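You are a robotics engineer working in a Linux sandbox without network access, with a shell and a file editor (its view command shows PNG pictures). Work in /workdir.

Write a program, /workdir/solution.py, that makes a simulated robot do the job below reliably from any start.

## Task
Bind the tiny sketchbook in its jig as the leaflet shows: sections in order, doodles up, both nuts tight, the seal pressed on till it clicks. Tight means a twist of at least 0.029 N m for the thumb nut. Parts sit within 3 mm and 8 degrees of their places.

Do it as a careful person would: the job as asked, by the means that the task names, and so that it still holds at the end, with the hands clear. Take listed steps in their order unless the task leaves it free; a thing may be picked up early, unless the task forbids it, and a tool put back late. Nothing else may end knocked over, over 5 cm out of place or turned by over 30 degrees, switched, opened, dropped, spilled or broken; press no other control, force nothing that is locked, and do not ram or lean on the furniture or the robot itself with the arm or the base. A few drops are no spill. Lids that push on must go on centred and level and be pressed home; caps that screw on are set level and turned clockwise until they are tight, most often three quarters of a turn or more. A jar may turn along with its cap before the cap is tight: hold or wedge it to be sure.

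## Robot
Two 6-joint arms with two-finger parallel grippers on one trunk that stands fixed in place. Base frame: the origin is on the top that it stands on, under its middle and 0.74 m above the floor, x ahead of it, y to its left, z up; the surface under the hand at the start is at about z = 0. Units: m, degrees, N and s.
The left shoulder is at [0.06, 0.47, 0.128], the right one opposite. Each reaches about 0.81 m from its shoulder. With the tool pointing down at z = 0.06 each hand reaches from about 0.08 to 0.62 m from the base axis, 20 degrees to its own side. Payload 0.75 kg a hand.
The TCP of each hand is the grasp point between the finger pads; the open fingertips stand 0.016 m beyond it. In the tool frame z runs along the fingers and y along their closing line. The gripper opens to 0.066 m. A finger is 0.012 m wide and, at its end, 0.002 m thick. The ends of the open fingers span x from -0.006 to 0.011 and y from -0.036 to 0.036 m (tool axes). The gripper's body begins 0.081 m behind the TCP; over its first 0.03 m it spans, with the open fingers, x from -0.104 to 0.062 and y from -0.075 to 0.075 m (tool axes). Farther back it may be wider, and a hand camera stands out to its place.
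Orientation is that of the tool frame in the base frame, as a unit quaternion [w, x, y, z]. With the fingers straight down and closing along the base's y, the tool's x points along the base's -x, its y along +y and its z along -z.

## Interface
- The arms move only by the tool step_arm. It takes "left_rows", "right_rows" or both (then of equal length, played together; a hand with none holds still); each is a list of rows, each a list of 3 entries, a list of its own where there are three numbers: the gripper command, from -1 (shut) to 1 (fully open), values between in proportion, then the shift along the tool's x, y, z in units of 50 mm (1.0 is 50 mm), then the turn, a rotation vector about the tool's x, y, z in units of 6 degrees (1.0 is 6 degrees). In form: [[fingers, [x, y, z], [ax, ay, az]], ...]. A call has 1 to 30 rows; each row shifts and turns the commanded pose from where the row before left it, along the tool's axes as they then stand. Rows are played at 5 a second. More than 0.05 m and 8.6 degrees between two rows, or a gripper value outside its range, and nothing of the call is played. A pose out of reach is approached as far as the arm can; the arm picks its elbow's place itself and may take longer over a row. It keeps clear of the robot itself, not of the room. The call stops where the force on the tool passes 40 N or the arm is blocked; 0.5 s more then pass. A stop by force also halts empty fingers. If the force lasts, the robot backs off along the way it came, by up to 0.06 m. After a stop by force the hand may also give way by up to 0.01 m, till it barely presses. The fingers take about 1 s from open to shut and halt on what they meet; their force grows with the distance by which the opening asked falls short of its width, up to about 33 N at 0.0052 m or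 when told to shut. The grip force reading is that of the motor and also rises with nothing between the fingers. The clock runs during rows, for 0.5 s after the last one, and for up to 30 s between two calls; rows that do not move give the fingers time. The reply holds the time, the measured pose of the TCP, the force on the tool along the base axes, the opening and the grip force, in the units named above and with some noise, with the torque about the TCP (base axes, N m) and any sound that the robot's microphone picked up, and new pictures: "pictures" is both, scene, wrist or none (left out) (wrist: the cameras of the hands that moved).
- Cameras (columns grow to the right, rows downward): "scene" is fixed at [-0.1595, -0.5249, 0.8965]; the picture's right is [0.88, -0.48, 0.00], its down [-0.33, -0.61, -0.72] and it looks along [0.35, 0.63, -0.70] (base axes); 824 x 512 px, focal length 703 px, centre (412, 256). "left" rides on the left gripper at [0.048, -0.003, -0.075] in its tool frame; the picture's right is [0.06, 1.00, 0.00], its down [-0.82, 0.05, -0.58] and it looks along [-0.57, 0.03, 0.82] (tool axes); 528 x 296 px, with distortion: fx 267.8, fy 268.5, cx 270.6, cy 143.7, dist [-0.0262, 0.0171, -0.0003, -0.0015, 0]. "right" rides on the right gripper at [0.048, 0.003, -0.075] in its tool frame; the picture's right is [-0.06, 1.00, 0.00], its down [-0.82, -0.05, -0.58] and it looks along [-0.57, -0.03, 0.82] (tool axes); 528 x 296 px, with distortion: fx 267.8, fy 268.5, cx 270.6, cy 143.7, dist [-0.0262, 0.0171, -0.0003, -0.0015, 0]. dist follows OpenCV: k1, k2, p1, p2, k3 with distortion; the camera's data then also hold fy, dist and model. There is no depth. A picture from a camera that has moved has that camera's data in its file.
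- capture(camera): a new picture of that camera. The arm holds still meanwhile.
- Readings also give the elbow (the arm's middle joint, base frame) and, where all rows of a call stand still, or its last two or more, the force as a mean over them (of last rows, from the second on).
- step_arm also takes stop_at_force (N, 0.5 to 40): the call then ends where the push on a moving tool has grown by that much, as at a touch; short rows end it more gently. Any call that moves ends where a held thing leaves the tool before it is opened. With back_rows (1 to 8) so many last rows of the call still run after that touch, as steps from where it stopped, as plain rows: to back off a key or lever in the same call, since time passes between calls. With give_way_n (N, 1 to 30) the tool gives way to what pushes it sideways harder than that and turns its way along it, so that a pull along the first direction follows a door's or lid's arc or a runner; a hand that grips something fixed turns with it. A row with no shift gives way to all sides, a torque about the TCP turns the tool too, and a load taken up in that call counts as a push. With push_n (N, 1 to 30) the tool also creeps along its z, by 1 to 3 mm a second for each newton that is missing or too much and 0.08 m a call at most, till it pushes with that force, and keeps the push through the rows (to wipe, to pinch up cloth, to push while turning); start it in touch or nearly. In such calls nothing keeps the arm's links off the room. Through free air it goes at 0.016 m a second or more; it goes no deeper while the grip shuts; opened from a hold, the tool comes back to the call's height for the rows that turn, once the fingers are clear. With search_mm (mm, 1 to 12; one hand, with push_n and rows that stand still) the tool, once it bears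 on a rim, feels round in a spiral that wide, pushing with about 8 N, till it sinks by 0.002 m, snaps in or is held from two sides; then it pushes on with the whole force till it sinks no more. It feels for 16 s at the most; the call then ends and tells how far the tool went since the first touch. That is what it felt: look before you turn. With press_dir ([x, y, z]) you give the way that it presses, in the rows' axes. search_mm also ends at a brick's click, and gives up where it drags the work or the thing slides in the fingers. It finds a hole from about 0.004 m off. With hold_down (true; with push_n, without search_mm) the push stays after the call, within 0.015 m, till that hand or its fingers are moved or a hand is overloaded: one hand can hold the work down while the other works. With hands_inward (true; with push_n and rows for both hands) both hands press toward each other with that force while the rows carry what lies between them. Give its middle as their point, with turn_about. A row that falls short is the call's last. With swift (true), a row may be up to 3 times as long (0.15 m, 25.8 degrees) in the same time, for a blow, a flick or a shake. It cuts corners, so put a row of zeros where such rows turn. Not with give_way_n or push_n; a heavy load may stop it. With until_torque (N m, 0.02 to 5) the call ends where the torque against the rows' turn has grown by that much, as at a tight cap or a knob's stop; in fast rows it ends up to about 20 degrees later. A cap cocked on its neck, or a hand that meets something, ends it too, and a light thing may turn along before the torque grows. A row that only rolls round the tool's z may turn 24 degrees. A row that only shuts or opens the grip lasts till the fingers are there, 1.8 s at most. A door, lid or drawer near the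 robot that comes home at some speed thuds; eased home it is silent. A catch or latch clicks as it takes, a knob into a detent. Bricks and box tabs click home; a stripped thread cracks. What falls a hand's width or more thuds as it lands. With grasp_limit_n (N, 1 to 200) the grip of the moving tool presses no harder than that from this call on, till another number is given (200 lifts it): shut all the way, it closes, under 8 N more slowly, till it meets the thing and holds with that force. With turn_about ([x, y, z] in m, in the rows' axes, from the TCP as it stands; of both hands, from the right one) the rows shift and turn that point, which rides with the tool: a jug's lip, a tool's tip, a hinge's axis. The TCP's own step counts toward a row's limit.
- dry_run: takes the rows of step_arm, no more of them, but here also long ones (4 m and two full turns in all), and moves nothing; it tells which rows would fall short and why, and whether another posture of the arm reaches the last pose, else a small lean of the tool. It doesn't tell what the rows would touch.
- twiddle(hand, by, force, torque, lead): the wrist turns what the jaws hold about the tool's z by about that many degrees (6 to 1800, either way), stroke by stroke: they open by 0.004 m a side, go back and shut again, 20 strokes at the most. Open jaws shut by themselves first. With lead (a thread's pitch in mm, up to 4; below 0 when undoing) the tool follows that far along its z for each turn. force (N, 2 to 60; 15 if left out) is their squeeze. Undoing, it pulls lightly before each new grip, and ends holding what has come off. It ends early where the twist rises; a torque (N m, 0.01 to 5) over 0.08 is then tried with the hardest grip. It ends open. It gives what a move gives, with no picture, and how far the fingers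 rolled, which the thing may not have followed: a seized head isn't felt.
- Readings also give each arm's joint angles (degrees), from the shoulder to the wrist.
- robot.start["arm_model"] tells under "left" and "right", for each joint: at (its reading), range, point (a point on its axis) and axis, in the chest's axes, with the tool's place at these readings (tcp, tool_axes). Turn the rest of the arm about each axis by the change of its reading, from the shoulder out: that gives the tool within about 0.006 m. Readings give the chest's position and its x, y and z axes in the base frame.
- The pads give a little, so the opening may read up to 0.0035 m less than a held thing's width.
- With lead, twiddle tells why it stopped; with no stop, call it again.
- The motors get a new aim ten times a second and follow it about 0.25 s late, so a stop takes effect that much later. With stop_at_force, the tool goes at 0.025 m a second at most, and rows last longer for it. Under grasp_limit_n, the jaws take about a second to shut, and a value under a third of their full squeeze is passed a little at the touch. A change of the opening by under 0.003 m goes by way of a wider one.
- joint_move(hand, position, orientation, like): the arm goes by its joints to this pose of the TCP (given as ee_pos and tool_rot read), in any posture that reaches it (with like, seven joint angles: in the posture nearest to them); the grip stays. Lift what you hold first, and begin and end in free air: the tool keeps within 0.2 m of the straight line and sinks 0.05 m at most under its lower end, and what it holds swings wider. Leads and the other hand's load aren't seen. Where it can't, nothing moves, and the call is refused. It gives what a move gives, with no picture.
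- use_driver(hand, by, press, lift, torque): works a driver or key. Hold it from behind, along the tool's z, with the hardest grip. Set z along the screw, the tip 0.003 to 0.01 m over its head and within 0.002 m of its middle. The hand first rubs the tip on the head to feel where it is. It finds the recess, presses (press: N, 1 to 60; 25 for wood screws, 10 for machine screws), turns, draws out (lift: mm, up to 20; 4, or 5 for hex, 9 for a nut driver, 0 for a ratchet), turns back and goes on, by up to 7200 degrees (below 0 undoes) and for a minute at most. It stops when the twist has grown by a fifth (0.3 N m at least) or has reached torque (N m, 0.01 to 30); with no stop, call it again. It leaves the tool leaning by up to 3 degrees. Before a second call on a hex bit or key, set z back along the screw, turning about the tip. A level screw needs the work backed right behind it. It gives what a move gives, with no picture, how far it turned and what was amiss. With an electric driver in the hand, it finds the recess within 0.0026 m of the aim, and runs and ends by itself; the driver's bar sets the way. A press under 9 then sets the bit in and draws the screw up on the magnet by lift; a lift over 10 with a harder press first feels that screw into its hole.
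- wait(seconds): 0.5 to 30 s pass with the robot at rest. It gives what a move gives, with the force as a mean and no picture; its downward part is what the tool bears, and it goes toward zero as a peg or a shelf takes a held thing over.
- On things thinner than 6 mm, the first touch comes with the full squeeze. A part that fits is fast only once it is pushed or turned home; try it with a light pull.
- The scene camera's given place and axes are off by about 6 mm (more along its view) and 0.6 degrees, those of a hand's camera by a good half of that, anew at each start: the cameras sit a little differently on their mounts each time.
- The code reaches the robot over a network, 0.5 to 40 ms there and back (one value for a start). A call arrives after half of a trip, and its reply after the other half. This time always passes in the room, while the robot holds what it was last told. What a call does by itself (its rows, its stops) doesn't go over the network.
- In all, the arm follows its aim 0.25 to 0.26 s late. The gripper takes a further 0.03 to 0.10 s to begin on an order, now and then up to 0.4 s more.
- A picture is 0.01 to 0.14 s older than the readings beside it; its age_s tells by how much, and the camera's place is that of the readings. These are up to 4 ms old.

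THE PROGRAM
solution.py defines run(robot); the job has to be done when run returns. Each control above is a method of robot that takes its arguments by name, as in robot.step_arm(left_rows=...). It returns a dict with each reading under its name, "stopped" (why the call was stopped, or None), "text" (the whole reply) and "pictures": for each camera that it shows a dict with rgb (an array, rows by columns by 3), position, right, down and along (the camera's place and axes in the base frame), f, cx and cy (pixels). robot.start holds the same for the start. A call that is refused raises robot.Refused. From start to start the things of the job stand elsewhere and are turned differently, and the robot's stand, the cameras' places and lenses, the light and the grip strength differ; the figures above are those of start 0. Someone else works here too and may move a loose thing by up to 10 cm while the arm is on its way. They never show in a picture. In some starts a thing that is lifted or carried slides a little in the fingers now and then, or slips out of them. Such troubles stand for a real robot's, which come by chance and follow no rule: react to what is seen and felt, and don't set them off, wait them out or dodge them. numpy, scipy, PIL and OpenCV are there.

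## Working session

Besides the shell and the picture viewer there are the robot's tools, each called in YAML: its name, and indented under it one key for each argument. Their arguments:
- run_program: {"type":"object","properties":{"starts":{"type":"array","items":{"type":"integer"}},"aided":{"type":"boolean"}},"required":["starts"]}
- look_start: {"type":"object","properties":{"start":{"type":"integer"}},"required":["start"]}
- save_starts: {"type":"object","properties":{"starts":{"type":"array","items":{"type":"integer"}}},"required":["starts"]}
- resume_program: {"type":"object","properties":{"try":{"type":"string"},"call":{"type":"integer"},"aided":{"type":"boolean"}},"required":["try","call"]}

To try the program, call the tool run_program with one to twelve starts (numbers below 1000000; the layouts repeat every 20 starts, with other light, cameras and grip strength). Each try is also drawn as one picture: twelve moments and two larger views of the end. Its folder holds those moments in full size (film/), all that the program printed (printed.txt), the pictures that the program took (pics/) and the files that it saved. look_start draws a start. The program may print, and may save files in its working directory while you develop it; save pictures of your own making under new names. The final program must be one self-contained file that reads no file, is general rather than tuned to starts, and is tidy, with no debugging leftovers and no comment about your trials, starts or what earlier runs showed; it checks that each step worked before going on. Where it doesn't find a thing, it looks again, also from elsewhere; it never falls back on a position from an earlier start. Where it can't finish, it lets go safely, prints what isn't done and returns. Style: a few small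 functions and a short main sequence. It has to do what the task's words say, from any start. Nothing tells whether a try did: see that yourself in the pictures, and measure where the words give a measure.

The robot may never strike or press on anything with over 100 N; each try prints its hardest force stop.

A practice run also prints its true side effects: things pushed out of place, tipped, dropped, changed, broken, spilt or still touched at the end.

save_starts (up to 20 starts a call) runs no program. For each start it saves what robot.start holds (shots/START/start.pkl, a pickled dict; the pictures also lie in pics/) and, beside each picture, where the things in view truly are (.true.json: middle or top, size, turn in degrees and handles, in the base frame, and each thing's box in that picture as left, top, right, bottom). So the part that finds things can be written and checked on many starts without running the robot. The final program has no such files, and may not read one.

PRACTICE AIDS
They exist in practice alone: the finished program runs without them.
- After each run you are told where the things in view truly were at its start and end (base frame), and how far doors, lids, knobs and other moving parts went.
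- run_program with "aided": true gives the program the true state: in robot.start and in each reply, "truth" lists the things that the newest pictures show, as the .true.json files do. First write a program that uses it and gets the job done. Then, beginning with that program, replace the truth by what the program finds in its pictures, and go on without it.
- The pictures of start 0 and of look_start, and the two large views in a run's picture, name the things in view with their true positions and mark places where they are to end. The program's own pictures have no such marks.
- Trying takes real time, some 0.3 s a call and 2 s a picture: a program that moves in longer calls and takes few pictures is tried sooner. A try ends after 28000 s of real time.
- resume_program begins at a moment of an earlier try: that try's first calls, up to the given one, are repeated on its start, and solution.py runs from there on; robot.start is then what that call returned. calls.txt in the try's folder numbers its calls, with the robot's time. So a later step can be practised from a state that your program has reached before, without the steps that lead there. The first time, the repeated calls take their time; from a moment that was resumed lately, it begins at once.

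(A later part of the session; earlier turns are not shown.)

View /workdir/tmp/m0.png

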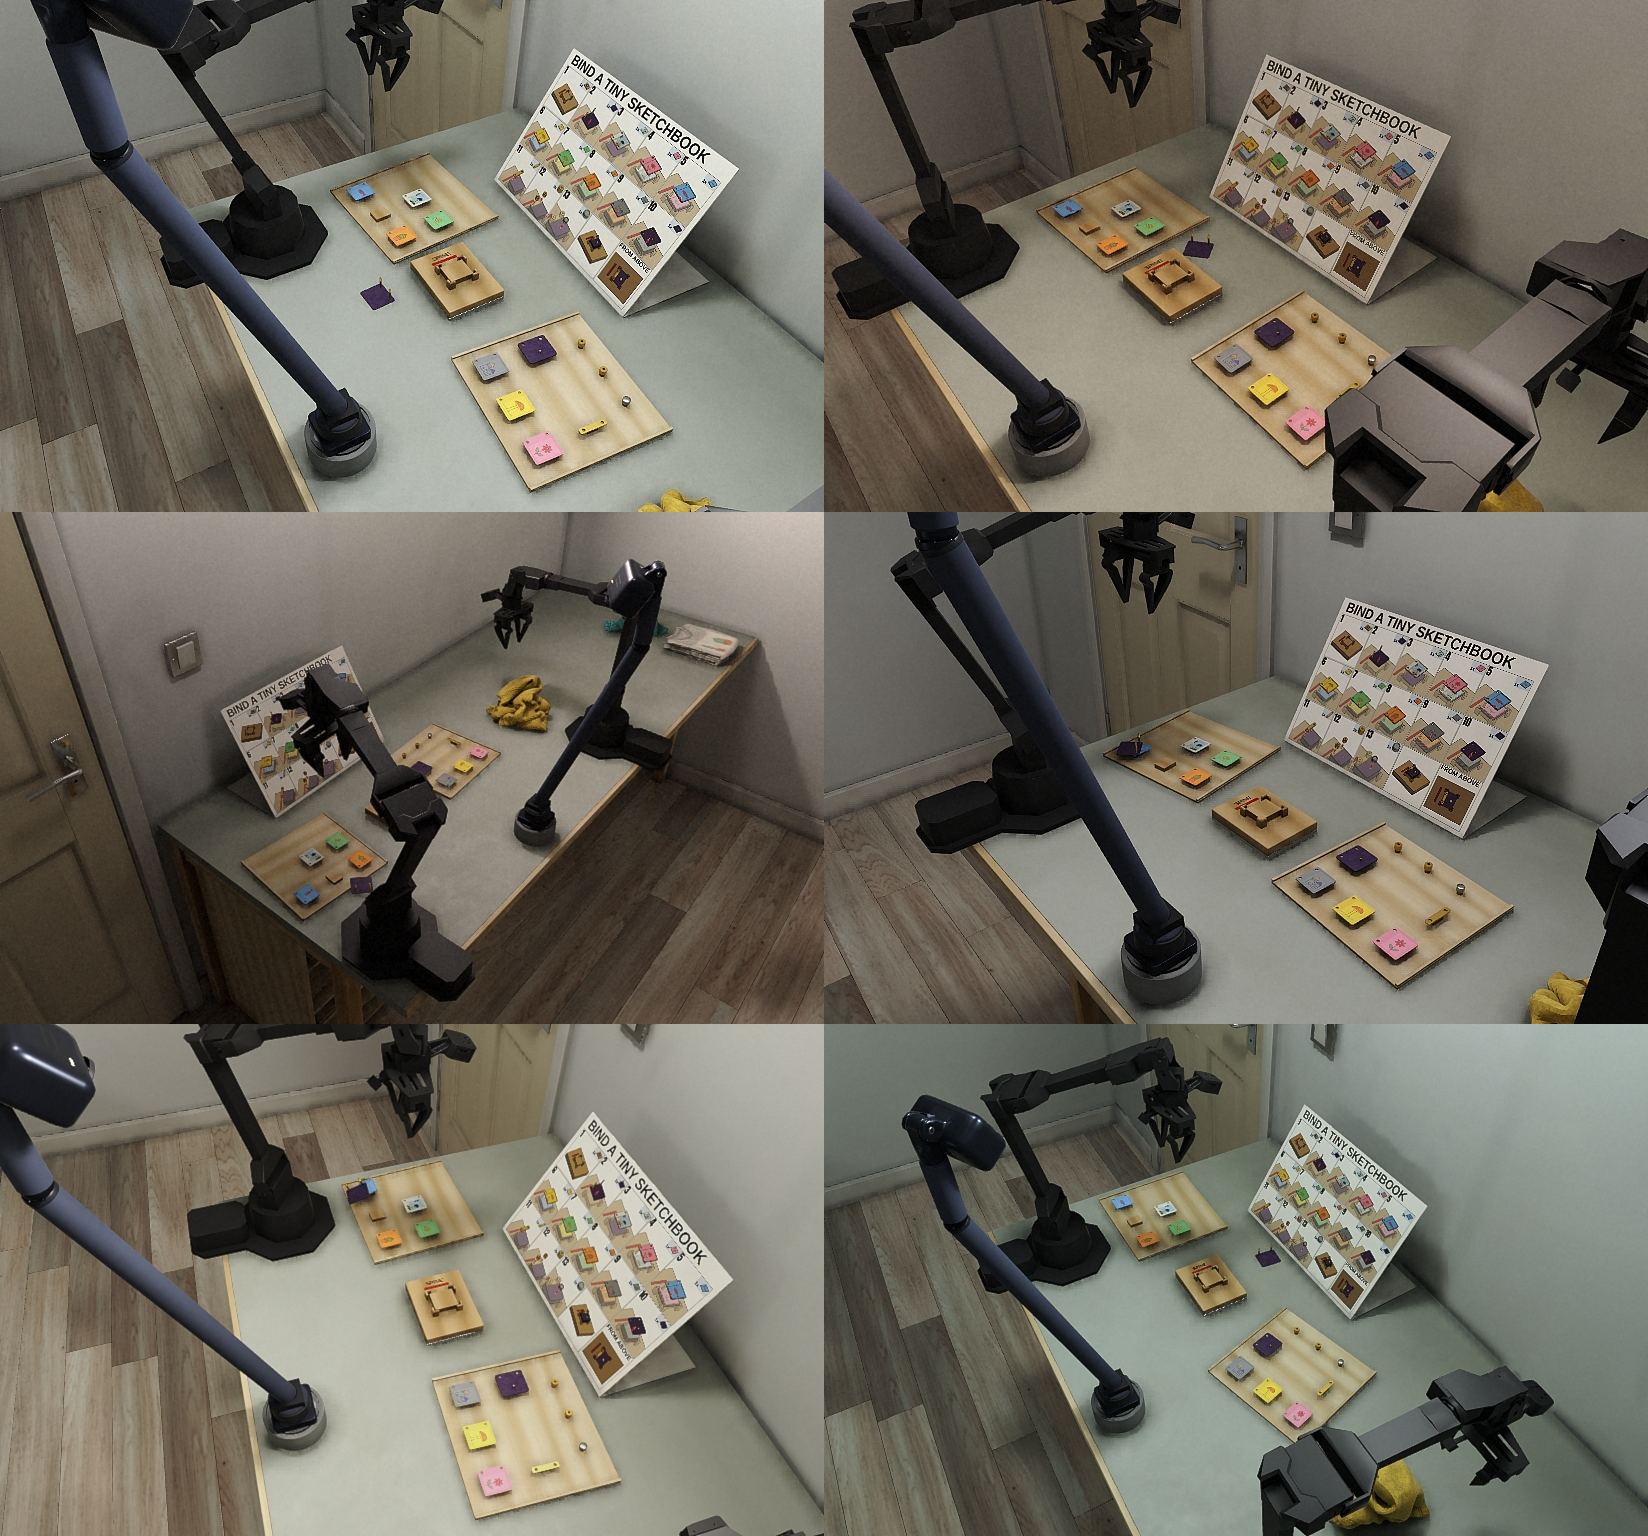

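View /workdir/tmp/m1.png

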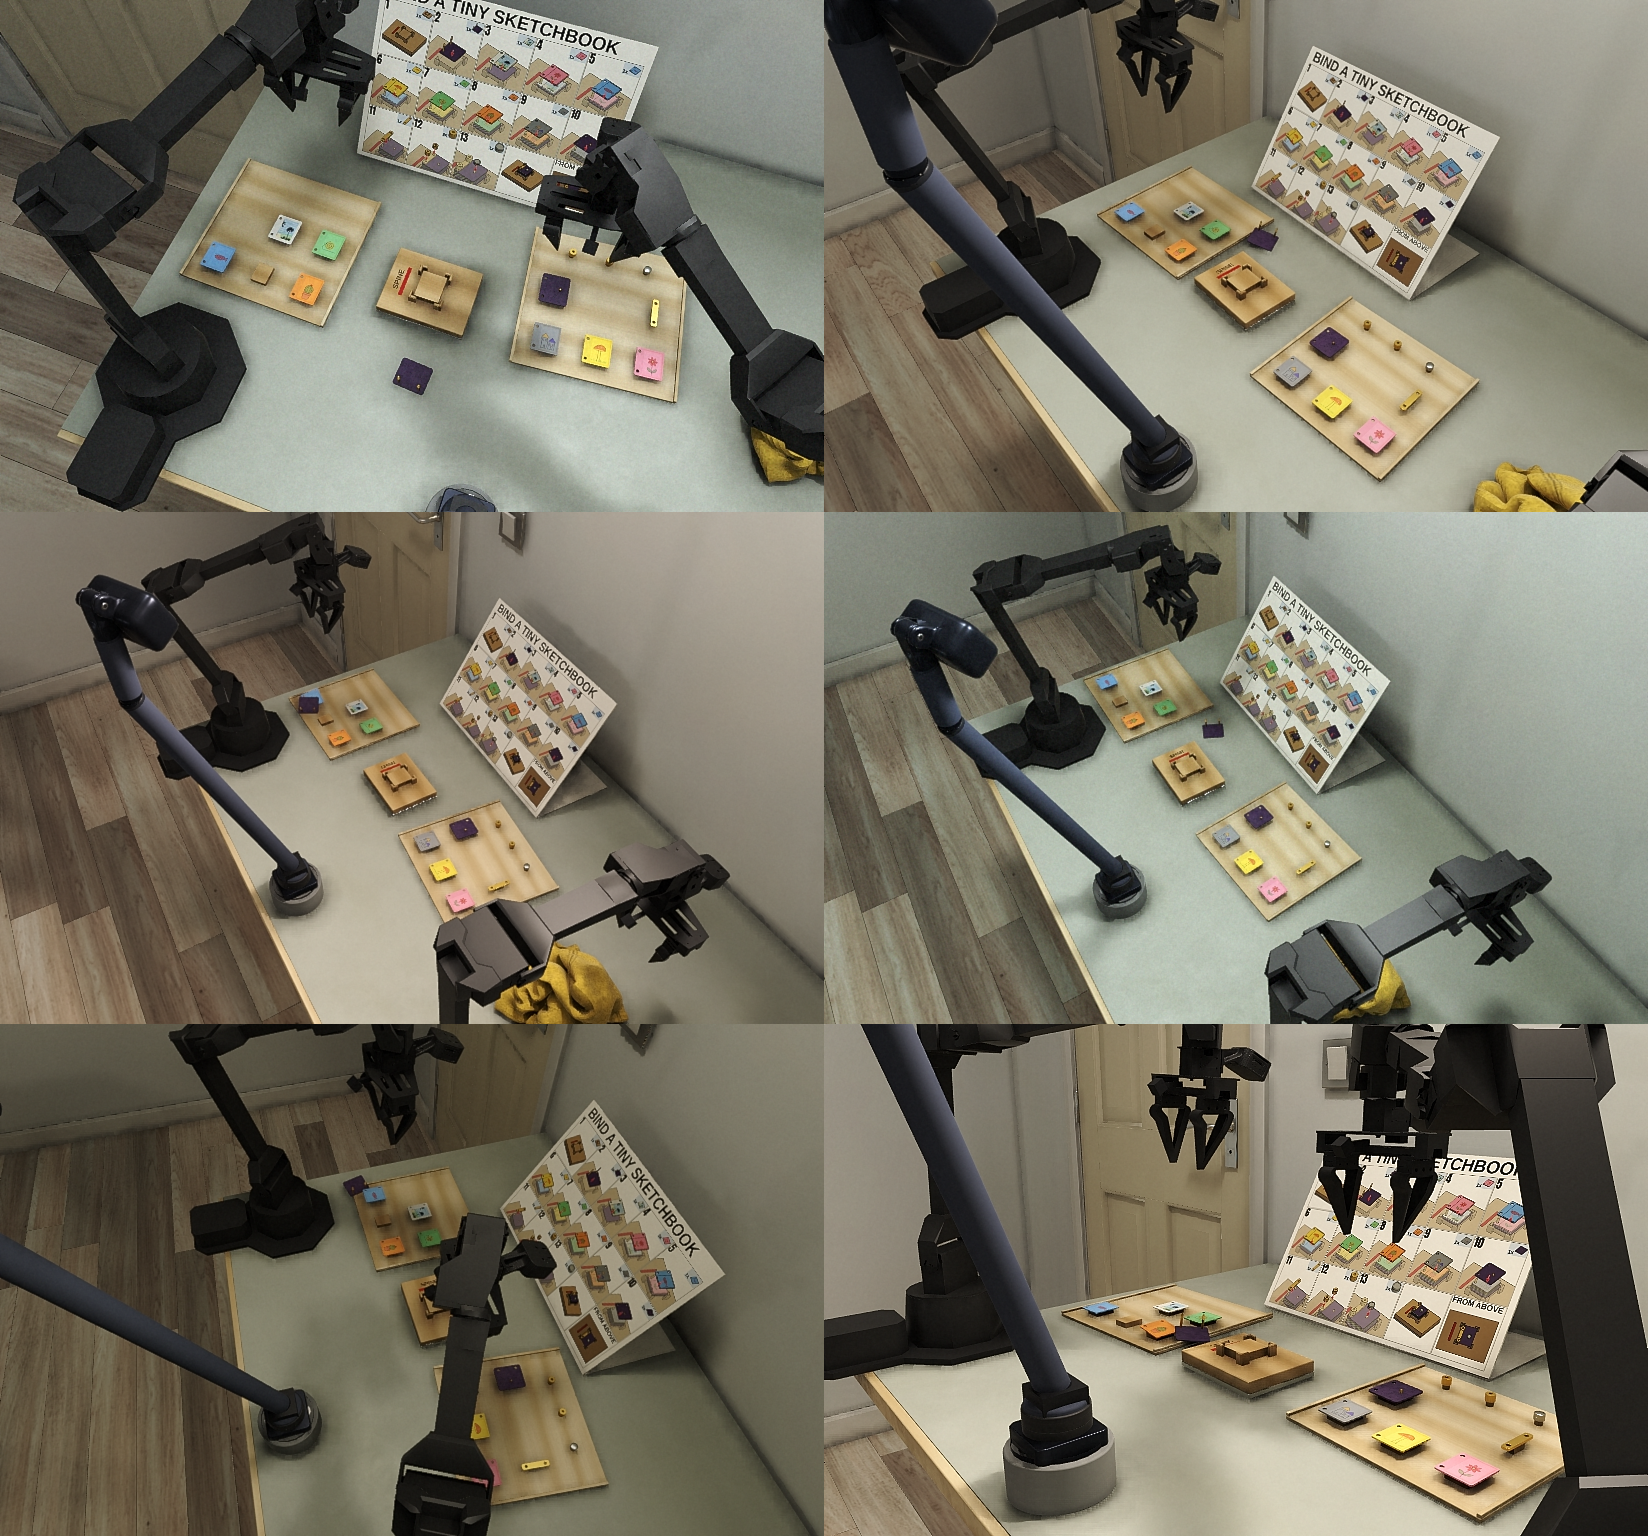

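View /workdir/tmp/m2.png

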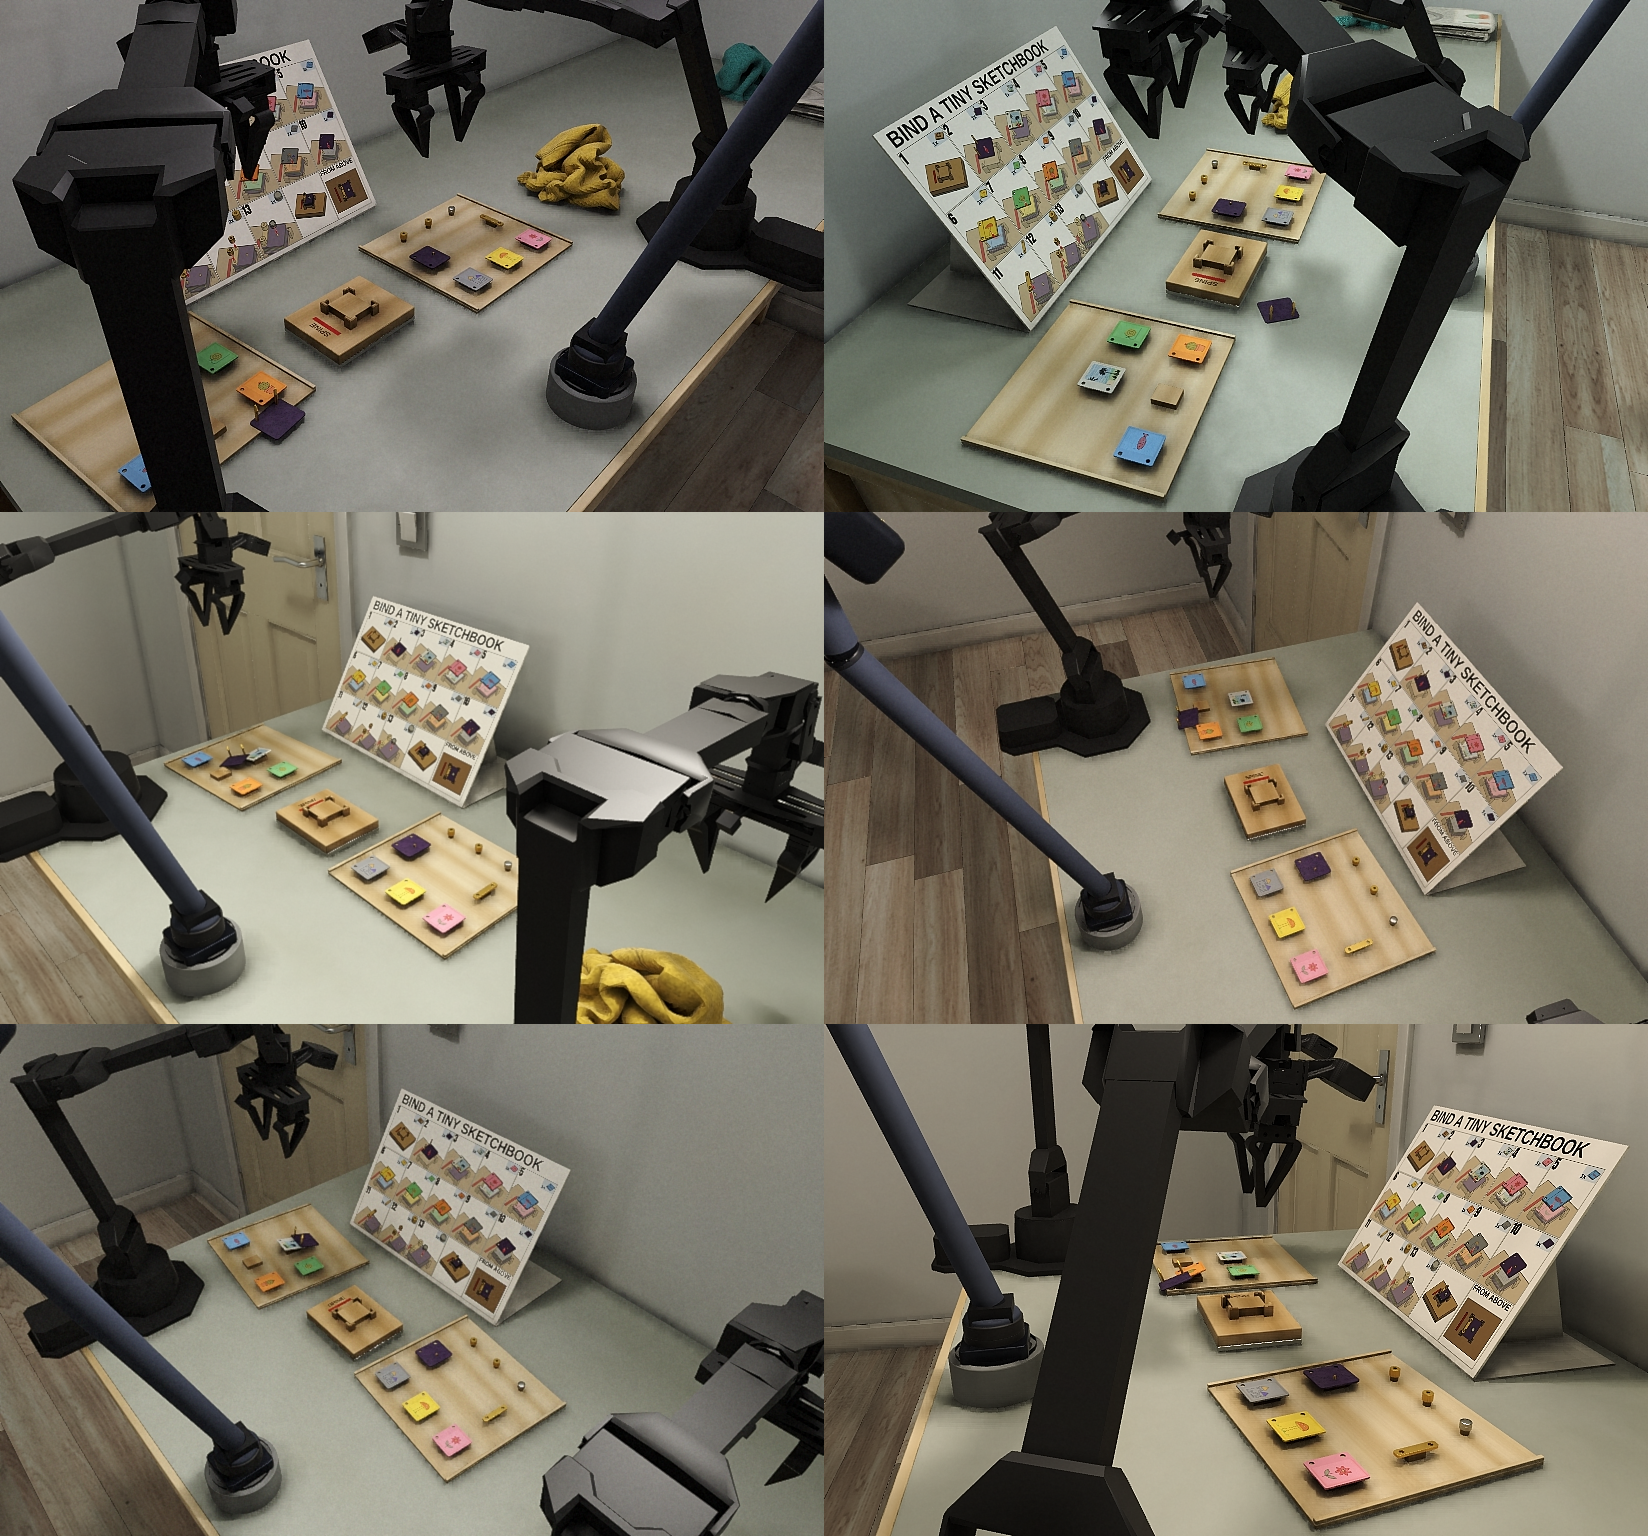

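```bash
cd /workdir; python3 - <<'E'
import json,pickle
for s in range(20):
    t=json.load(open(f'/workdir/shots/{s}/pics/000_scene.true.json'))['things']
    for x in t:
        if x['name']=='back cover': print(s,{k:v for k,v in x.items() if k not in ('name','size')})
E
python3 -c "import numpy,scipy,cv2,PIL;print(numpy.__version__,scipy.__version__,cv2.__version__,PIL.__version__)"; pip list 2>/dev/null | head -40
```

```text
0 {'centre': [0.174, 0.239, 0.013], 'yaw': -176.0, 'tilt': 0, 'foot_top_z': [0.0, 0.026], 'box': [360, 277, 395, 310]}
1 {'centre': [0.412, 0.209, 0.013], 'yaw': -142.0, 'tilt': 0, 'foot_top_z': [0.0, 0.026], 'box': [359, 232, 390, 259]}
2 {'centre': [0.203, 0.403, 0.017], 'yaw': -41.0, 'tilt': 8, 'foot_top_z': [0.0, 0.035], 'box': [350, 364, 373, 382]}
3 {'centre': [0.266, 0.486, 0.03], 'yaw': 136.0, 'tilt': 0, 'foot_top_z': [0.017, 0.043], 'box': [292, 221, 319, 244]}
4 {'centre': [0.225, 0.497, 0.027], 'yaw': -94.0, 'tilt': 20, 'foot_top_z': [0.006, 0.049], 'box': [345, 154, 370, 181]}
5 {'centre': [0.474, 0.218, 0.013], 'yaw': -96.0, 'tilt': 0, 'foot_top_z': [0.0, 0.026], 'box': [431, 220, 457, 243]}
6 {'centre': [0.177, 0.131, 0.013], 'yaw': -3.0, 'tilt': 0, 'foot_top_z': [0.0, 0.026], 'box': [393, 358, 433, 395]}
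7 {'centre': [0.428, 0.284, 0.018], 'yaw': -151.0, 'tilt': 13, 'foot_top_z': [0.0, 0.037], 'box': [423, 221, 455, 252]}
8 {'centre': [0.237, 0.484, 0.028], 'yaw': 61.0, 'tilt': 28, 'foot_top_z': [0.006, 0.05], 'box': [298, 185, 319, 202]}
9 {'centre': [0.377, 0.292, 0.013], 'yaw': -116.0, 'tilt': 0, 'foot_top_z': [0.0, 0.026], 'box': [378, 206, 400, 227]}
10 {'centre': [0.232, 0.517, 0.023], 'yaw': 104.0, 'tilt': 9, 'foot_top_z': [0.006, 0.04], 'box': [343, 151, 369, 173]}
11 {'centre': [0.323, 0.235, 0.024], 'yaw': -121.0, 'tilt': 11, 'foot_top_z': [0.005, 0.044], 'box': [351, 289, 386, 318]}
12 {'centre': [0.24, 0.279, 0.019], 'yaw': -171.0, 'tilt': 0, 'foot_top_z': [0.006, 0.032], 'box': [250, 388, 305, 440]}
13 {'centre': [0.204, 0.151, 0.013], 'yaw': -56.0, 'tilt': 0, 'foot_top_z': [0.0, 0.026], 'box': [433, 297, 475, 324]}
14 {'centre': [0.308, 0.446, 0.025], 'yaw': -147.0, 'tilt': 14, 'foot_top_z': [0.006, 0.044], 'box': [219, 232, 250, 255]}
15 {'centre': [0.232, 0.405, 0.022], 'yaw': -16.0, 'tilt': 17, 'foot_top_z': [0.002, 0.042], 'box': [352, 194, 374, 218]}
16 {'centre': [0.383, 0.408, 0.025], 'yaw': -8.0, 'tilt': 15, 'foot_top_z': [0.006, 0.043], 'box': [291, 202, 319, 224]}
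17 {'centre': [0.234, 0.262, 0.026], 'yaw': -92.0, 'tilt': 20, 'foot_top_z': [0.004, 0.049], 'box': [333, 236, 368, 267]}
18 {'centre': [0.378, 0.444, 0.019], 'yaw': 164.0, 'tilt': 0, 'foot_top_z': [0.006, 0.032], 'box': [285, 205, 314, 232]}
19 {'centre': [0.214, 0.231, 0.013], 'yaw': 87.0, 'tilt': 0, 'foot_top_z': [0.0, 0.026], 'box': [336, 290, 373, 316]}
2.3.5 1.16.1 4.12.0 12.3.0
```

```bash
mkdir -p /workdir/dev; cd /workdir/dev; cat > lib0.py <<'E'
import numpy as np, pickle, cv2
from scipy.spatial.transform import Rotation as Rot
np.set_printoptions(precision=4, suppress=True, linewidth=160)
LOG=[]
def q2R(q): return Rot.from_quat([q[1],q[2],q[3],q[0]]).as_matrix()
def rv(v): return Rot.from_rotvec(v).as_matrix()
def lg(R): return Rot.from_matrix(R).as_rotvec()
DOWN=np.diag([-1.,1,-1])
def ori(yaw=0,pitch=0):
    return rv([0,0,np.radians(yaw)])@rv([0,-np.radians(pitch),0])@DOWN
class Arm:
    def __init__(s,robot,h):
        s.robot=robot; s.h=h; s.take(robot.start); s.cp=s.p.copy(); s.cR=s.R.copy(); s.g=1.
    def take(s,r):
        s.r=r; s.p=np.array(r[s.h+'_ee_pos']); s.R=q2R(r[s.h+'_tool_rot']); s.q=np.array(r[s.h+'_joint angles']); s.F=np.array(r[s.h+'_wrist_force'])
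    def rows(s,p,R,v=0.03,w=8,n=None,hold=0):
        d=np.array(p)-s.cp; a=lg(s.cR.T@R)
        n=n or max(1,int(np.ceil(max(np.linalg.norm(d)/v,np.degrees(np.linalg.norm(a))/w))))
        out=[]
        for i in range(n):
            Ri=s.cR@rv(a*i/n)
            out.append([s.g,(Ri.T@d/n/0.05).tolist(),(np.degrees(a)/n/6).tolist()])
        return out+[[s.g,[0,0,0],[0,0,0]]]*hold
    def go(s,p,R=None,v=0.03,w=8,n=None,hold=0,tag='',quiet=False,**kw):
        R=s.cR if R is None else R
        rows=s.rows(p,R,v,w,n,hold)
        while rows:
            part,rows=rows[:30],rows[30:]
            k=dict(kw)
            if rows: k.pop('pictures',None)
            r=s.robot.step_arm(**{s.h+'_rows':part},**k)
        s.cp=np.array(p,float); s.cR=R; s.take(r)
        LOG.append(dict(tag=tag,h=s.h,cp=s.cp,cR=s.cR,r=r))
        if not quiet: print(f"{tag:8s} t={r['time']:.1f} cmd",s.cp,'err mm',np.round((s.p-s.cp)*1e3,1),'deg',np.round(np.degrees(lg(s.R@s.cR.T)),1),'q',s.q,'F',s.F,'w',r[s.h+'_grip_width'],r[s.h+'_grip_force'],r['stopped'] or '')
        return r
def save(name='log.pkl'):
    pickle.dump(LOG,open(name,'wb'))
E
cat > e1.py <<'E'
def run(robot):
    L=Arm(robot,'left')
    for i in range(3): r=L.go(L.cp,tag='zero')
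    print(r['text']); print(r.keys())
    for x,y,z,pitch in [(0.33,0.33,0.25,20),(0.38,0.30,0.23,20),(0.38,0.10,0.23,20),(0.36,0.10,0.14,20),(0.36,0.2,0.14,20),(0.36,0.30,0.14,20)]:
        L.go([x,y,z],ori(0,pitch),pictures='wrist',tag='leaf')
    L.go([0.31,0.2,0.15],ori(0,0),pictures='wrist',tag='jig')
    L.go([0.31,0.2,0.10],ori(-90,0),pictures='wrist',tag='jig')
    L.go([0.31,0.2,0.075],ori(-90,0),pictures='wrist',tag='jig')
    L.go([0.31,0.2,0.075],ori(0,0),pictures='wrist',tag='jig')
    L.go([0.31,0.2,0.075],ori(90,0),pictures='both',tag='jig')
    L.go([0.31,0.2,0.11],ori(0,0),tag='jig')
    L.go([0.174,0.239,0.11],ori(0,0),tag='back')
    L.go([0.174,0.239,0.06],ori(0,0),pictures='wrist',tag='back')
    L.go([0.174,0.239,0.06],ori(-90,0),pictures='wrist',tag='back')
    L.go([0.174,0.239,0.11],ori(-90,0),tag='back')
    L.go([0.355,0.429,0.11],ori(-86,0),tag='page')
    L.go([0.355,0.429,0.05],ori(-86,0),pictures='wrist',tag='page')
    L.go([0.355,0.429,0.15],ori(-86,0),pictures='wrist',tag='page')
    R=Arm(robot,'right')
    R.go([0.33,-0.3,0.22],ori(45,0),tag='r')
    R.go([0.33,-0.08,0.18],ori(85,0),pictures='wrist',tag='r')
    for x,y in [(0.343,0.003),(0.413,-0.021),(0.404,-0.14),(0.331,-0.152)]:
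        R.go([x,y,0.055],ori(85,0),pictures='wrist',tag='r')
    r=R.go([0.331,-0.152,0.15],pictures='both')
    print(r.get('truth'))
    save()
E
cat lib0.py e1.py > ../solution.py
```

```text
(no output)
```

run_program:
  starts: [0]
  aided: true

```text
start 0: the program ran to its end; ended at 47 s after 29 calls; force stops 0; side effects: none; picture: runs/003_start0/film.png
truly, at the start (base frame, m): back cover middle [0.174, 0.239, 0.013], turned -176.0 degrees; page section middle [0.355, 0.429, 0.016], turned -86.0 degrees; page section middle [0.247, -0.146, 0.016], turned -95.0 degrees; page section middle [0.266, 0.501, 0.016], turned -86.0 degrees; page section middle [0.253, -0.068, 0.016], turned -95.0 degrees; page section middle [0.361, 0.351, 0.016], turned -86.0 degrees; page section middle [0.277, 0.345, 0.016], turned -86.0 degrees; page section middle [0.259, 0.01, 0.016], turned -95.0 degrees; front cover middle [0.343, 0.003, 0.018], turned -95.0 degrees; spine strip middle [0.331, -0.152, 0.017], turned -95.0 degrees; thumb nut middle [0.413, -0.021, 0.017], turned -95.0 degrees; thumb nut middle [0.409, -0.08, 0.017], turned -95.0 degrees; round seal middle [0.404, -0.14, 0.016], turned -95.0 degrees; yellow t-shirt middle [0.311, -0.379, 0.037], its own corners (two of the hem, then the upper outer ends) [[0.23, -0.334, 0.002], [0.398, -0.31, 0.012], [0.376, -0.364, 0.001], [0.276, -0.38, 0.001]], the middle of its top edge [0.398, -0.439, 0.006], 19% lying open; binding parts board middle [0.345, 0.428, 0.008], turned -86.0 degrees; binding jig middle [0.31, 0.2, 0.02], turned -90.0 degrees
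truly, at the end (base frame, m): back cover middle [0.174, 0.239, 0.013], turned -176.0 degrees; page section middle [0.355, 0.429, 0.016], turned -86.0 degrees; page section middle [0.247, -0.146, 0.016], turned -95.0 degrees; page section middle [0.266, 0.501, 0.016], turned -86.0 degrees; page section middle [0.253, -0.068, 0.016], turned -95.0 degrees; page section middle [0.361, 0.351, 0.016], turned -86.0 degrees; page section middle [0.277, 0.345, 0.016], turned -86.0 degrees; page section middle [0.259, 0.01, 0.016], turned -95.0 degrees; front cover middle [0.343, 0.003, 0.018], turned -95.0 degrees; spine strip middle [0.331, -0.152, 0.017], turned -95.0 degrees; thumb nut middle [0.413, -0.021, 0.017], turned -95.0 degrees; thumb nut middle [0.409, -0.08, 0.017], turned -95.0 degrees; round seal middle [0.404, -0.14, 0.016], turned -95.0 degrees; binding parts board middle [0.345, 0.428, 0.008], turned -86.0 degrees; binding parts board middle [0.327, -0.074, 0.008], turned -95.0 degrees; binding jig middle [0.31, 0.2, 0.02], turned -90.0 degrees
7.4  9.4 -0.9] w 0.066 0.0 
         t=46.6 cmd [ 0.331 -0.152  0.15 ] err mm [  1.3  -2.1 -12.4] deg [-1.4  0.4 -0.1] q [ 49.6  13.9   0.   89.1  -0.7  78.5 -35.3] F [ 1.8  0.5 -7.1] w 0.066 0.0 
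[{'name': 'back cover', 'centre': [0.174, 0.239, 0.013], 'size': [0.044, 0.05, 0.026], 'yaw': -176.0, 'tilt': 0, 'foot_top_z': [0.0, 0.026]}, {'name': 'page section', 'centre': [0.355, 0.429, 0.016], 'size': [0.041, 0.045, 0.002], 'yaw': -86.0, 'tilt': 0, 'foot_top_z': [0.015, 0.017]}, {'name': 'page section', 'centre': [0.247, -0.146, 0.016], 'size': [0.041, 0.045, 0.002], 'yaw': -95.0, 'tilt': 0, 'foot_top_z': [0.015, 0.017]}, {'name': 'page section', 'centre': [0.266, 0.501, 0.016], 'size': [0.041, 0.045, 0.002], 'yaw': -86.0, 'tilt': 0, 'foot_top_z': [0.015, 0.017]}, {'name': 'page section', 'centre': [0.253, -0.068, 0.016], 'size': [0.041, 0.045, 0.002], 'yaw': -95.0, 'tilt': 0, 'foot_top_z': [0.015, 0.017]}, {'name': 'page section', 'centre': [0.361, 0.351, 0.016], 'size': [0.041, 0.045, 0.002], 'yaw': -86.0, 'tilt': 0, 'foot_top_z': [0.015, 0.017]}, {'name': 'page section', 'centre': [0.277, 0.345, 0.016], 'size': [0.041, 0.045, 0.002], 'yaw': -86.0, 'tilt': 0, 'foot_top_z': [0.015, 0.017]}, {'name': 'page section', 'centre': [0.259, 0.01, 0.016], 'size': [0.041, 0.045, 0.002], 'yaw': -95.0, 'tilt': 0, 'foot_top_z': [0.015, 0.017]}, {'name': 'front cover', 'centre': [0.343, 0.003, 0.018], 'size': [0.044, 0.05, 0.006], 'yaw': -95.0, 'tilt': 0, 'foot_top_z': [0.015, 0.021]}, {'name': 'spine strip', 'centre': [0.331, -0.152, 0.017], 'size': [0.01, 0.046, 0.003], 'yaw': -95.0, 'tilt': 0, 'foot_top_z': [0.015, 0.018]}, {'name': 'thumb nut', 'centre': [0.413, -0.021, 0.017], 'size': [0.012, 0.012, 0.009], 'yaw': -95.0, 'tilt': 0, 'foot_top_z': [0.012, 0.021]}, {'name': 'thumb nut', 'centre': [0.409, -0.08, 0.017], 'size': [0.012, 0.012, 0.009], 'yaw': -95.0, 'tilt': 0, 'foot_top_z': [0.012, 0.021]}, {'name': 'round seal', 'centre': [0.404, -0.14, 0.016], 'size': [0.012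, 0.012, 0.008], 'yaw': -95.0, 'tilt': 0, 'foot_top_z': [0.012, 0.02]}, {'name': 'binding parts board', 'centre': [0.345, 0.428, 0.008], 'size': [0.25, 0.24, 0.015], 'yaw': -86.0, 'tilt': 0, 'foot_top_z': [0.0, 0.015]}, {'name': 'binding parts board', 'centre': [0.327, -0.074, 0.008], 'size': [0.25, 0.24, 0.015], 'yaw': -95.0, 'tilt': 0, 'foot_top_z': [0.0, 0.015]}, {'name': 'binding jig', 'centre': [0.31, 0.2, 0.02], 'size': [0.14, 0.11, 0.04], 'yaw': -90.0, 'tilt': 0, 'foot_top_z': [0.0, 0.04]}]
```

```bash
cd /workdir/runs/003_start0; ls . pics film; head -c 7000 printed.txt; head -5 calls.txt
```

```text
.:
calls.txt
film
film.png
log.pkl
pics
printed.txt
solution.py

film:
00_0s.png
01_5s.png
02_11s.png
03_19s.png
04_22s.png
05_27s.png
06_27s.png
07_34s.png
08_40s.png
09_45s.png
10_47s.png
11_47s.png

pics:
000_left.json
000_left.png
000_right.json
000_right.png
000_scene.json
000_scene.png
004_left.json
004_left.png
005_left.json
005_left.png
007_left.json
007_left.png
008_left.json
008_left.png
009_left.json
009_left.png
010_left.json
010_left.png
012_left.json
012_left.png
013_left.json
013_left.png
014_left.json
014_left.png
015_left.json
015_left.png
017_left.json
017_left.png
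017_scene.json
017_scene.png
020_left.json
020_left.png
022_left.json
022_left.png
026_left.json
026_left.png
027_left.json
027_left.png
029_right.json
029_right.png
031_right.json
031_right.png
032_right.json
032_right.png
033_right.json
033_right.png
034_right.json
034_right.png
036_right.json
036_right.png
036_scene.json
036_scene.png
zero     t=0.8 cmd [0.3101 0.4849 0.2754] err mm [0.  0.1 0. ] deg [ 0.1 -0.  -0. ] q [ -3.3 -19.4   0.  100.9  -0.1  99.3  -3.4] F [ 0.2  0.4 -1.7] w 0.066 0.1 
zero     t=1.5 cmd [0.3101 0.4849 0.2754] err mm [0.  0.1 0. ] deg [ 0.1 -0.  -0. ] q [ -3.3 -19.4   0.  100.9  -0.1  99.3  -3.4] F [-0.5  0.5 -1.4] w 0.066 0.0 
zero     t=2.2 cmd [0.3101 0.4849 0.2754] err mm [-0.1  0.1  0.1] deg [ 0.1 -0.  -0. ] q [ -3.3 -19.4   0.  100.9  -0.1  99.3  -3.4] F [ 0.1  1.  -1.3] w 0.066 0.0 
time: 2.2
left_ee_pos: [0.31, 0.485, 0.2755]
left_tool_rot: [-0.007, 0.0, 1.0, 0.001]
left_wrist_force: [0.1, 1.0, -1.3]
left_mean force: [-0.08, 0.4, -1.07]
left_wrist_torque: [-0.09, -0.28, -0.04]
left_grip_width: 0.066
left_grip_force: 0.0
left_joint angles: [-3.3, -19.4, 0.0, 100.9, -0.1, 99.3, -3.4]
left_elbow: [0.0161, 0.467, 0.4311]
right_ee_pos: [0.3958, -0.4694, 0.2031]
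right_tool_rot: [-0.006, 0.001, 1.0, 0.001]
right_wrist_force: [2.4, 0.0, 2.1]
right_mean force: [2.08, -0.49, 2.42]
right_wrist_torque: [-0.01, 0.29, 0.04]
right_grip_width: 0.066
right_grip_force: 0.1
right_joint angles: [0.0, -3.7, 0.0, 99.2, 0.1, 85.4, 0.1]
right_elbow: [0.0997, -0.4699, 0.4308]
left joints allow a turn about the tool's z of: [170.0, -170.0]
chest position: [0.0001, -0.0001, 0.128]
chest axes: [[1.0, 0.0, 0.0], [0.0, 1.0, 0.0], [0.0, 0.0, 1.0]]
dict_keys(['stopped', 'text', 'time', 'left_ee_pos', 'left_tool_rot', 'left_wrist_force', 'left_mean force', 'left_wrist_torque', 'left_grip_width', 'left_grip_force', 'left_joint angles', 'left_elbow', 'right_ee_pos', 'right_tool_rot', 'right_wrist_force', 'right_mean force', 'right_wrist_torque', 'right_grip_width', 'right_grip_force', 'right_joint angles', 'right_elbow', "left joints allow a turn about the tool's z of", 'chest position', 'chest axes', 'truth', 'pictures'])
leaf     t=4.1 cmd [0.33 0.33 0.25] err mm [-1.   0.6  2.5] deg [-0.2 -0.2  0.2] q [ 34.8 -21.8   0.  109.6 -11.7  75.6  36.2] F [0.7 1.  4.9] w 0.066 0.1 
leaf     t=5.3 cmd [0.38 0.3  0.23] err mm [-4.6  0.6 -2.7] deg [ 0.6  0.5 -0.1] q [ 34.5 -10.8   0.  104.3 -11.9  70.9  36.6] F [-7.3  5.3 -4.6] w 0.066 0.0 
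leaf     t=7.2 cmd [0.38 0.1  0.23] err mm [-0.6  1.7 -4.6] deg [ 0.7  0.2 -0.1] q [ 55.8  17.8   0.   68.8 -16.8  82.8  56. ] F [-7.4 13.5 -6.6] w 0.066 0.1 
leaf     t=8.5 cmd [0.36 0.1  0.14] err mm [ 2.   0.6 -6.3] deg [1.  0.3 0.3] q [ 57.8  18.1   0.   86.  -18.6  67.2  63.8] F [ 6.6 -9.3  1.5] w 0.066 0.0 
leaf     t=9.9 cmd [0.36 0.2  0.14] err mm [ 1.4 -0.3 -6.1] deg [1.1 0.3 0.2] q [ 49.5   3.7   0.  106.2 -18.3  59.3  57.4] F [  8.5 -10.8   0.2] w 0.066 0.0 
leaf     t=11.2 cmd [0.36 0.3  0.14] err mm [ 1.7 -0.3 -2.2] deg [0.8 0.3 0.1] q [ 36.4  -9.1   0.  120.2 -15.   54.3  43.6] F [10.3 -7.9  2. ] w 0.066 0.0 
jig      t=12.5 cmd [0.31 0.2  0.15] err mm [ 0.5  3.3 -2.7] deg [ 0.9 -0.5 -0.2] q [ 47.3   3.4   0.  101.5  -1.   75.5  47.4] F [-6.6  9.5 -3.6] w 0.066 0.0 
jig      t=15.4 cmd [0.31 0.2  0.1 ] err mm [1.8 0.1 2. ] deg [ 0.2 -0.6  0.2] q [ 47.3   6.3   0.  106.8  -0.7  66.6 -42.2] F [ 0.5 -0.7  5.3] w 0.066 0.1 
jig      t=16.2 cmd [0.31  0.2   0.075] err mm [ 2.2 -0.4  2.9] deg [ 0.2 -0.7  0.2] q [ 47.3   8.4   0.  109.2  -0.7  62.2 -42.3] F [ 1.7 -0.8  4.8] w 0.066 0.1 
jig      t=19.1 cmd [0.31  0.2   0.075] err mm [2.5 0.3 0.3] deg [ 0.3 -0.6 -0.2] q [ 47.3   8.6   0.  109.3  -0.7  62.   47.3] F [ 1.1 -1.   3.4] w 0.066 0.0 
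jig      t=22.1 cmd [0.31  0.2   0.075] err mm [ 2.2  0.7 -0.2] deg [ 0.4 -0.4 -0.3] q [ 47.2   8.7   0.  109.4  -0.6  62.  137.2] F [-0.1 -0.2  2.2] w 0.066 0.1 
jig      t=25.0 cmd [0.31 0.2  0.11] err mm [ -1.    3.1 -10.6] deg [1.8 0.7 0.3] q [ 47.3   7.    0.  106.4  -0.7  68.4  48. ] F [-1.   0.4 -7.9] w 0.066 0.1 
back     t=26.5 cmd [0.174 0.239 0.11 ] err mm [ 2.3 -0.7 -3.6] deg [ 1.1 -0.2  0.2] q [ 63.9 -12.9   0.  128.1  -0.7  65.7  64.3] F [ 4.5 -8.3  1.8] w 0.066 0.0 
back     t=27.4 cmd [0.174 0.239 0.06 ] err mm [1.7 0.3 1.7] deg [ 0.3 -0.6  0. ] q [ 63.9  -8.8   0.  133.8  -0.8  55.1  64.3] F [ 0.9 -1.6  5.7] w 0.066 0.1 
back     t=30.4 cmd [0.174 0.239 0.06 ] err mm [ 2.6  1.2 -0.8] deg [ 0.6 -0.7  0.4] q [ 63.8  -8.5   0.  134.1  -1.2  54.7 -25.2] F [ 2.  -2.4  2. ] w 0.066 0.0 
back     t=31.3 cmd [0.174 0.239 0.11 ] err mm [ 1.2  4.6 -8.5] deg [ 1.7 -0.4  0.3] q [ 63.9 -13.2   0.  129.4  -1.2  65.2 -25.4] F [ 1.8  0.2 -6.9] w 0.066 0.0 
page     t=33.6 cmd [0.355 0.429 0.11 ] err mm [-2.2 -0.1 -1.7] deg [ 0.5  0.  -0.1] q [  8.3  -6.9   0.  121.5  -0.6  65.5 -77.6] F [-9.2  0.4 -3.4] w 0.066 0.1 
page     t=34.6 cmd [0.355 0.429 0.05 ] err mm [ 2.7 -0.9  4. ] deg [ 0.3 -0.5 -0.2] q [  8.3  -0.8   0.  126.5  -0.5  53.9 -77.7] F [ 2.  -1.   4.4] w 0.066 0.0 
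page     t=35.9 cmd [0.355 0.429 0.15 ] err mm [-1.5 -0.2 -7.1] deg [ 0.6  1.  -0. ] q [  8.3  -8.6   0.  116.2  -0.5  73.4 -77.7] F [-0.4  0.  -7. ] w 0.066 0.0 
r        t=37.8 cmd [ 0.33 -0.3   0.22] err mm [-1.  -2.4 -2.8] deg [-0.4 -0.  -0.4] q [ 32.2  -7.9   0.  101.   -0.4  87.  -12.5] F [-6.3 -4.1 -6.1] w 0.066 0.0 
r        t=39.9 cmd [ 0.33 -0.08  0.18] err mm [-1.1 -2.5 -2.8] deg [-0.7 -0.4 -0.2] q [ 55.5  23.2   0.   67.4  -0.7  89.7 -29.3] F [ -8.2 -12.1  -4.6] w 0.066 0.1 
r        t=41.7 cmd [0.343 0.003 0.055] err mm [ 1.4 -5.1 -3.9] deg [-1.1 -0.1  0.1] q [ 59.   45.2   0.   53.8  -0.8  82.1 -26. ] F [ -8.9 -15.2   0. ] w 0.066 0.1 
r        t=42.8 cmd [ 0.413 -0.021  0.055] err mm [ 2.4 -3.2 -3.4] deg [-0.8 -0.3 -0.3] q [ 51.7  51.7   0.   41.4  -0.7  87.4 -33. ] F [-14.3 -18.3  -2.5] w 0.066 0.0 
r        t=44.1 cmd [ 0.404 -0.14   0.055] err mm [ 1.8 -2.4 -9.6] deg [-1.4  0.5 -0.3] q [ 43.7  30.3   0.   81.6  -0.7  69.4 -40.9] F [10.6 11.1 -1.1] w 0.066 0.1 
r        t=45.3 cmd [ 0.331 -0.152  0.055] err mm [ 2.7 -2.3 -7.3] deg [-1.3  0.4  0.1] q [ 49.4  19.9   0.   98.4  -0.7  62.9 -35.5] F [ 7.4  9.4 -0.9] w 0.066 0.0 
         t=46.6 cmd [ 0.331 -0.152  0.15 ] err mm [  1.3  -2.1 -12.4] deg [-1.4  0.4 -0.1] q [ 49.6  13.9   0.   89.1  -0.7  78.5 -35.3] F [ 1.8  0.5 -7.1] w 0.066 0.0 
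[{'name': 'back cover', 'centre': [0.174, 0.239, 0.013], 'size': [0.044, 0.05, 0.026], 'yaw': -176.0, 'tilt': 0, 'foot_top_z': [0.0, 0.026]}, {'name': 'page section', 'centre': [0.355, 0.429, 0.016], 'size': [0.041, 0.045, 0.002], 'yaw': -86.0, 'tilt': 0, 'foot_top_z': [0.015, 0.017]}, {'name': 'page section', 'centre': [0.247, -0.146, 0.016], 'size': [0.041, 0.045, 0.002], 'yaw': -95.0, 'tilt': 0, 'foot_top_z': [0.015, 0.017]}, {'name': 'page section', 'centre': [0.266, 0.501, 0.016], 'size': [0.041, 0.045, 0.002], 'yaw': -86.0, 'tilt': 0, 'foot_top_z': [0.015, 0.017]}, {'name': 'page section', 'centre': [0.253, -0.068, 0.016], 'size': [0.041, 0.045, 0.002], 'yaw': -95.0, 'tilt': 0, 'foot_top_z': [0.015, 0.017]}, {'name': 'page section', 'centre': [0.361, 0.351, 0.016], 'size': [0.041, 0.045, 0.002], 'yaw': -86.0, 'tilt': 0, 'foot_top_z': [0.015, 0.017]}, {'name': 'page section', 'centre': [0.277, 0.345, 0.016], 'size': [0.041, 0.045, 0.002], 'yaw': -1 0.8 s step_arm
2 1.5 s step_arm
3 2.2 s step_arm
4 4.1 s step_arm
5 5.3 s step_arm
```

```bash
cd /workdir/dev; cat > mont.py <<'E'
import sys
from PIL import Image, ImageDraw
# usage: mont.py out scale cols [rot] [crop=l,t,r,b] files...
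out=sys.argv[1]; sc=float(sys.argv[2]); cols=int(sys.argv[3]); fs=sys.argv[4:]
rot=False; crop=None
while fs[0]=='rot' or fs[0].startswith('crop='):
    if fs[0]=='rot': rot=True
    else: crop=tuple(map(int,fs[0][5:].split(',')))
    fs=fs[1:]
ims=[]
for f in fs:
    im=Image.open(f).convert('RGB')
    if crop: im=im.crop(crop)
    if rot: im=im.rotate(180)
    im=im.resize((int(im.width*sc),int(im.height*sc)),Image.BICUBIC)
    ImageDraw.Draw(im).text((3,3),f.split('/')[-1],fill=(255,0,0))
    ims.append(im)
w=max(i.width for i in ims); h=max(i.height for i in ims)
W=Image.new('RGB',(w*cols,h*((len(ims)+cols-1)//cols)))
for i,im in enumerate(ims): W.paste(im,((i%cols)*w,(i//cols)*h))
W.save(out)
E
cd ../runs/003_start0/pics; python3 /workdir/dev/mont.py /workdir/tmp/a.png 1.5 2 rot 004_left.png 005_left.png 007_left.png 008_left.png 009_left.png 010_left.png;  python3 /workdir/dev/mont.py /workdir/tmp/b.png 1.5 2 012_left.png 013_left.png 014_left.png 015_left.png 017_left.png 020_left.png 022_left.png 026_left.png
```

```text
(no output)
```

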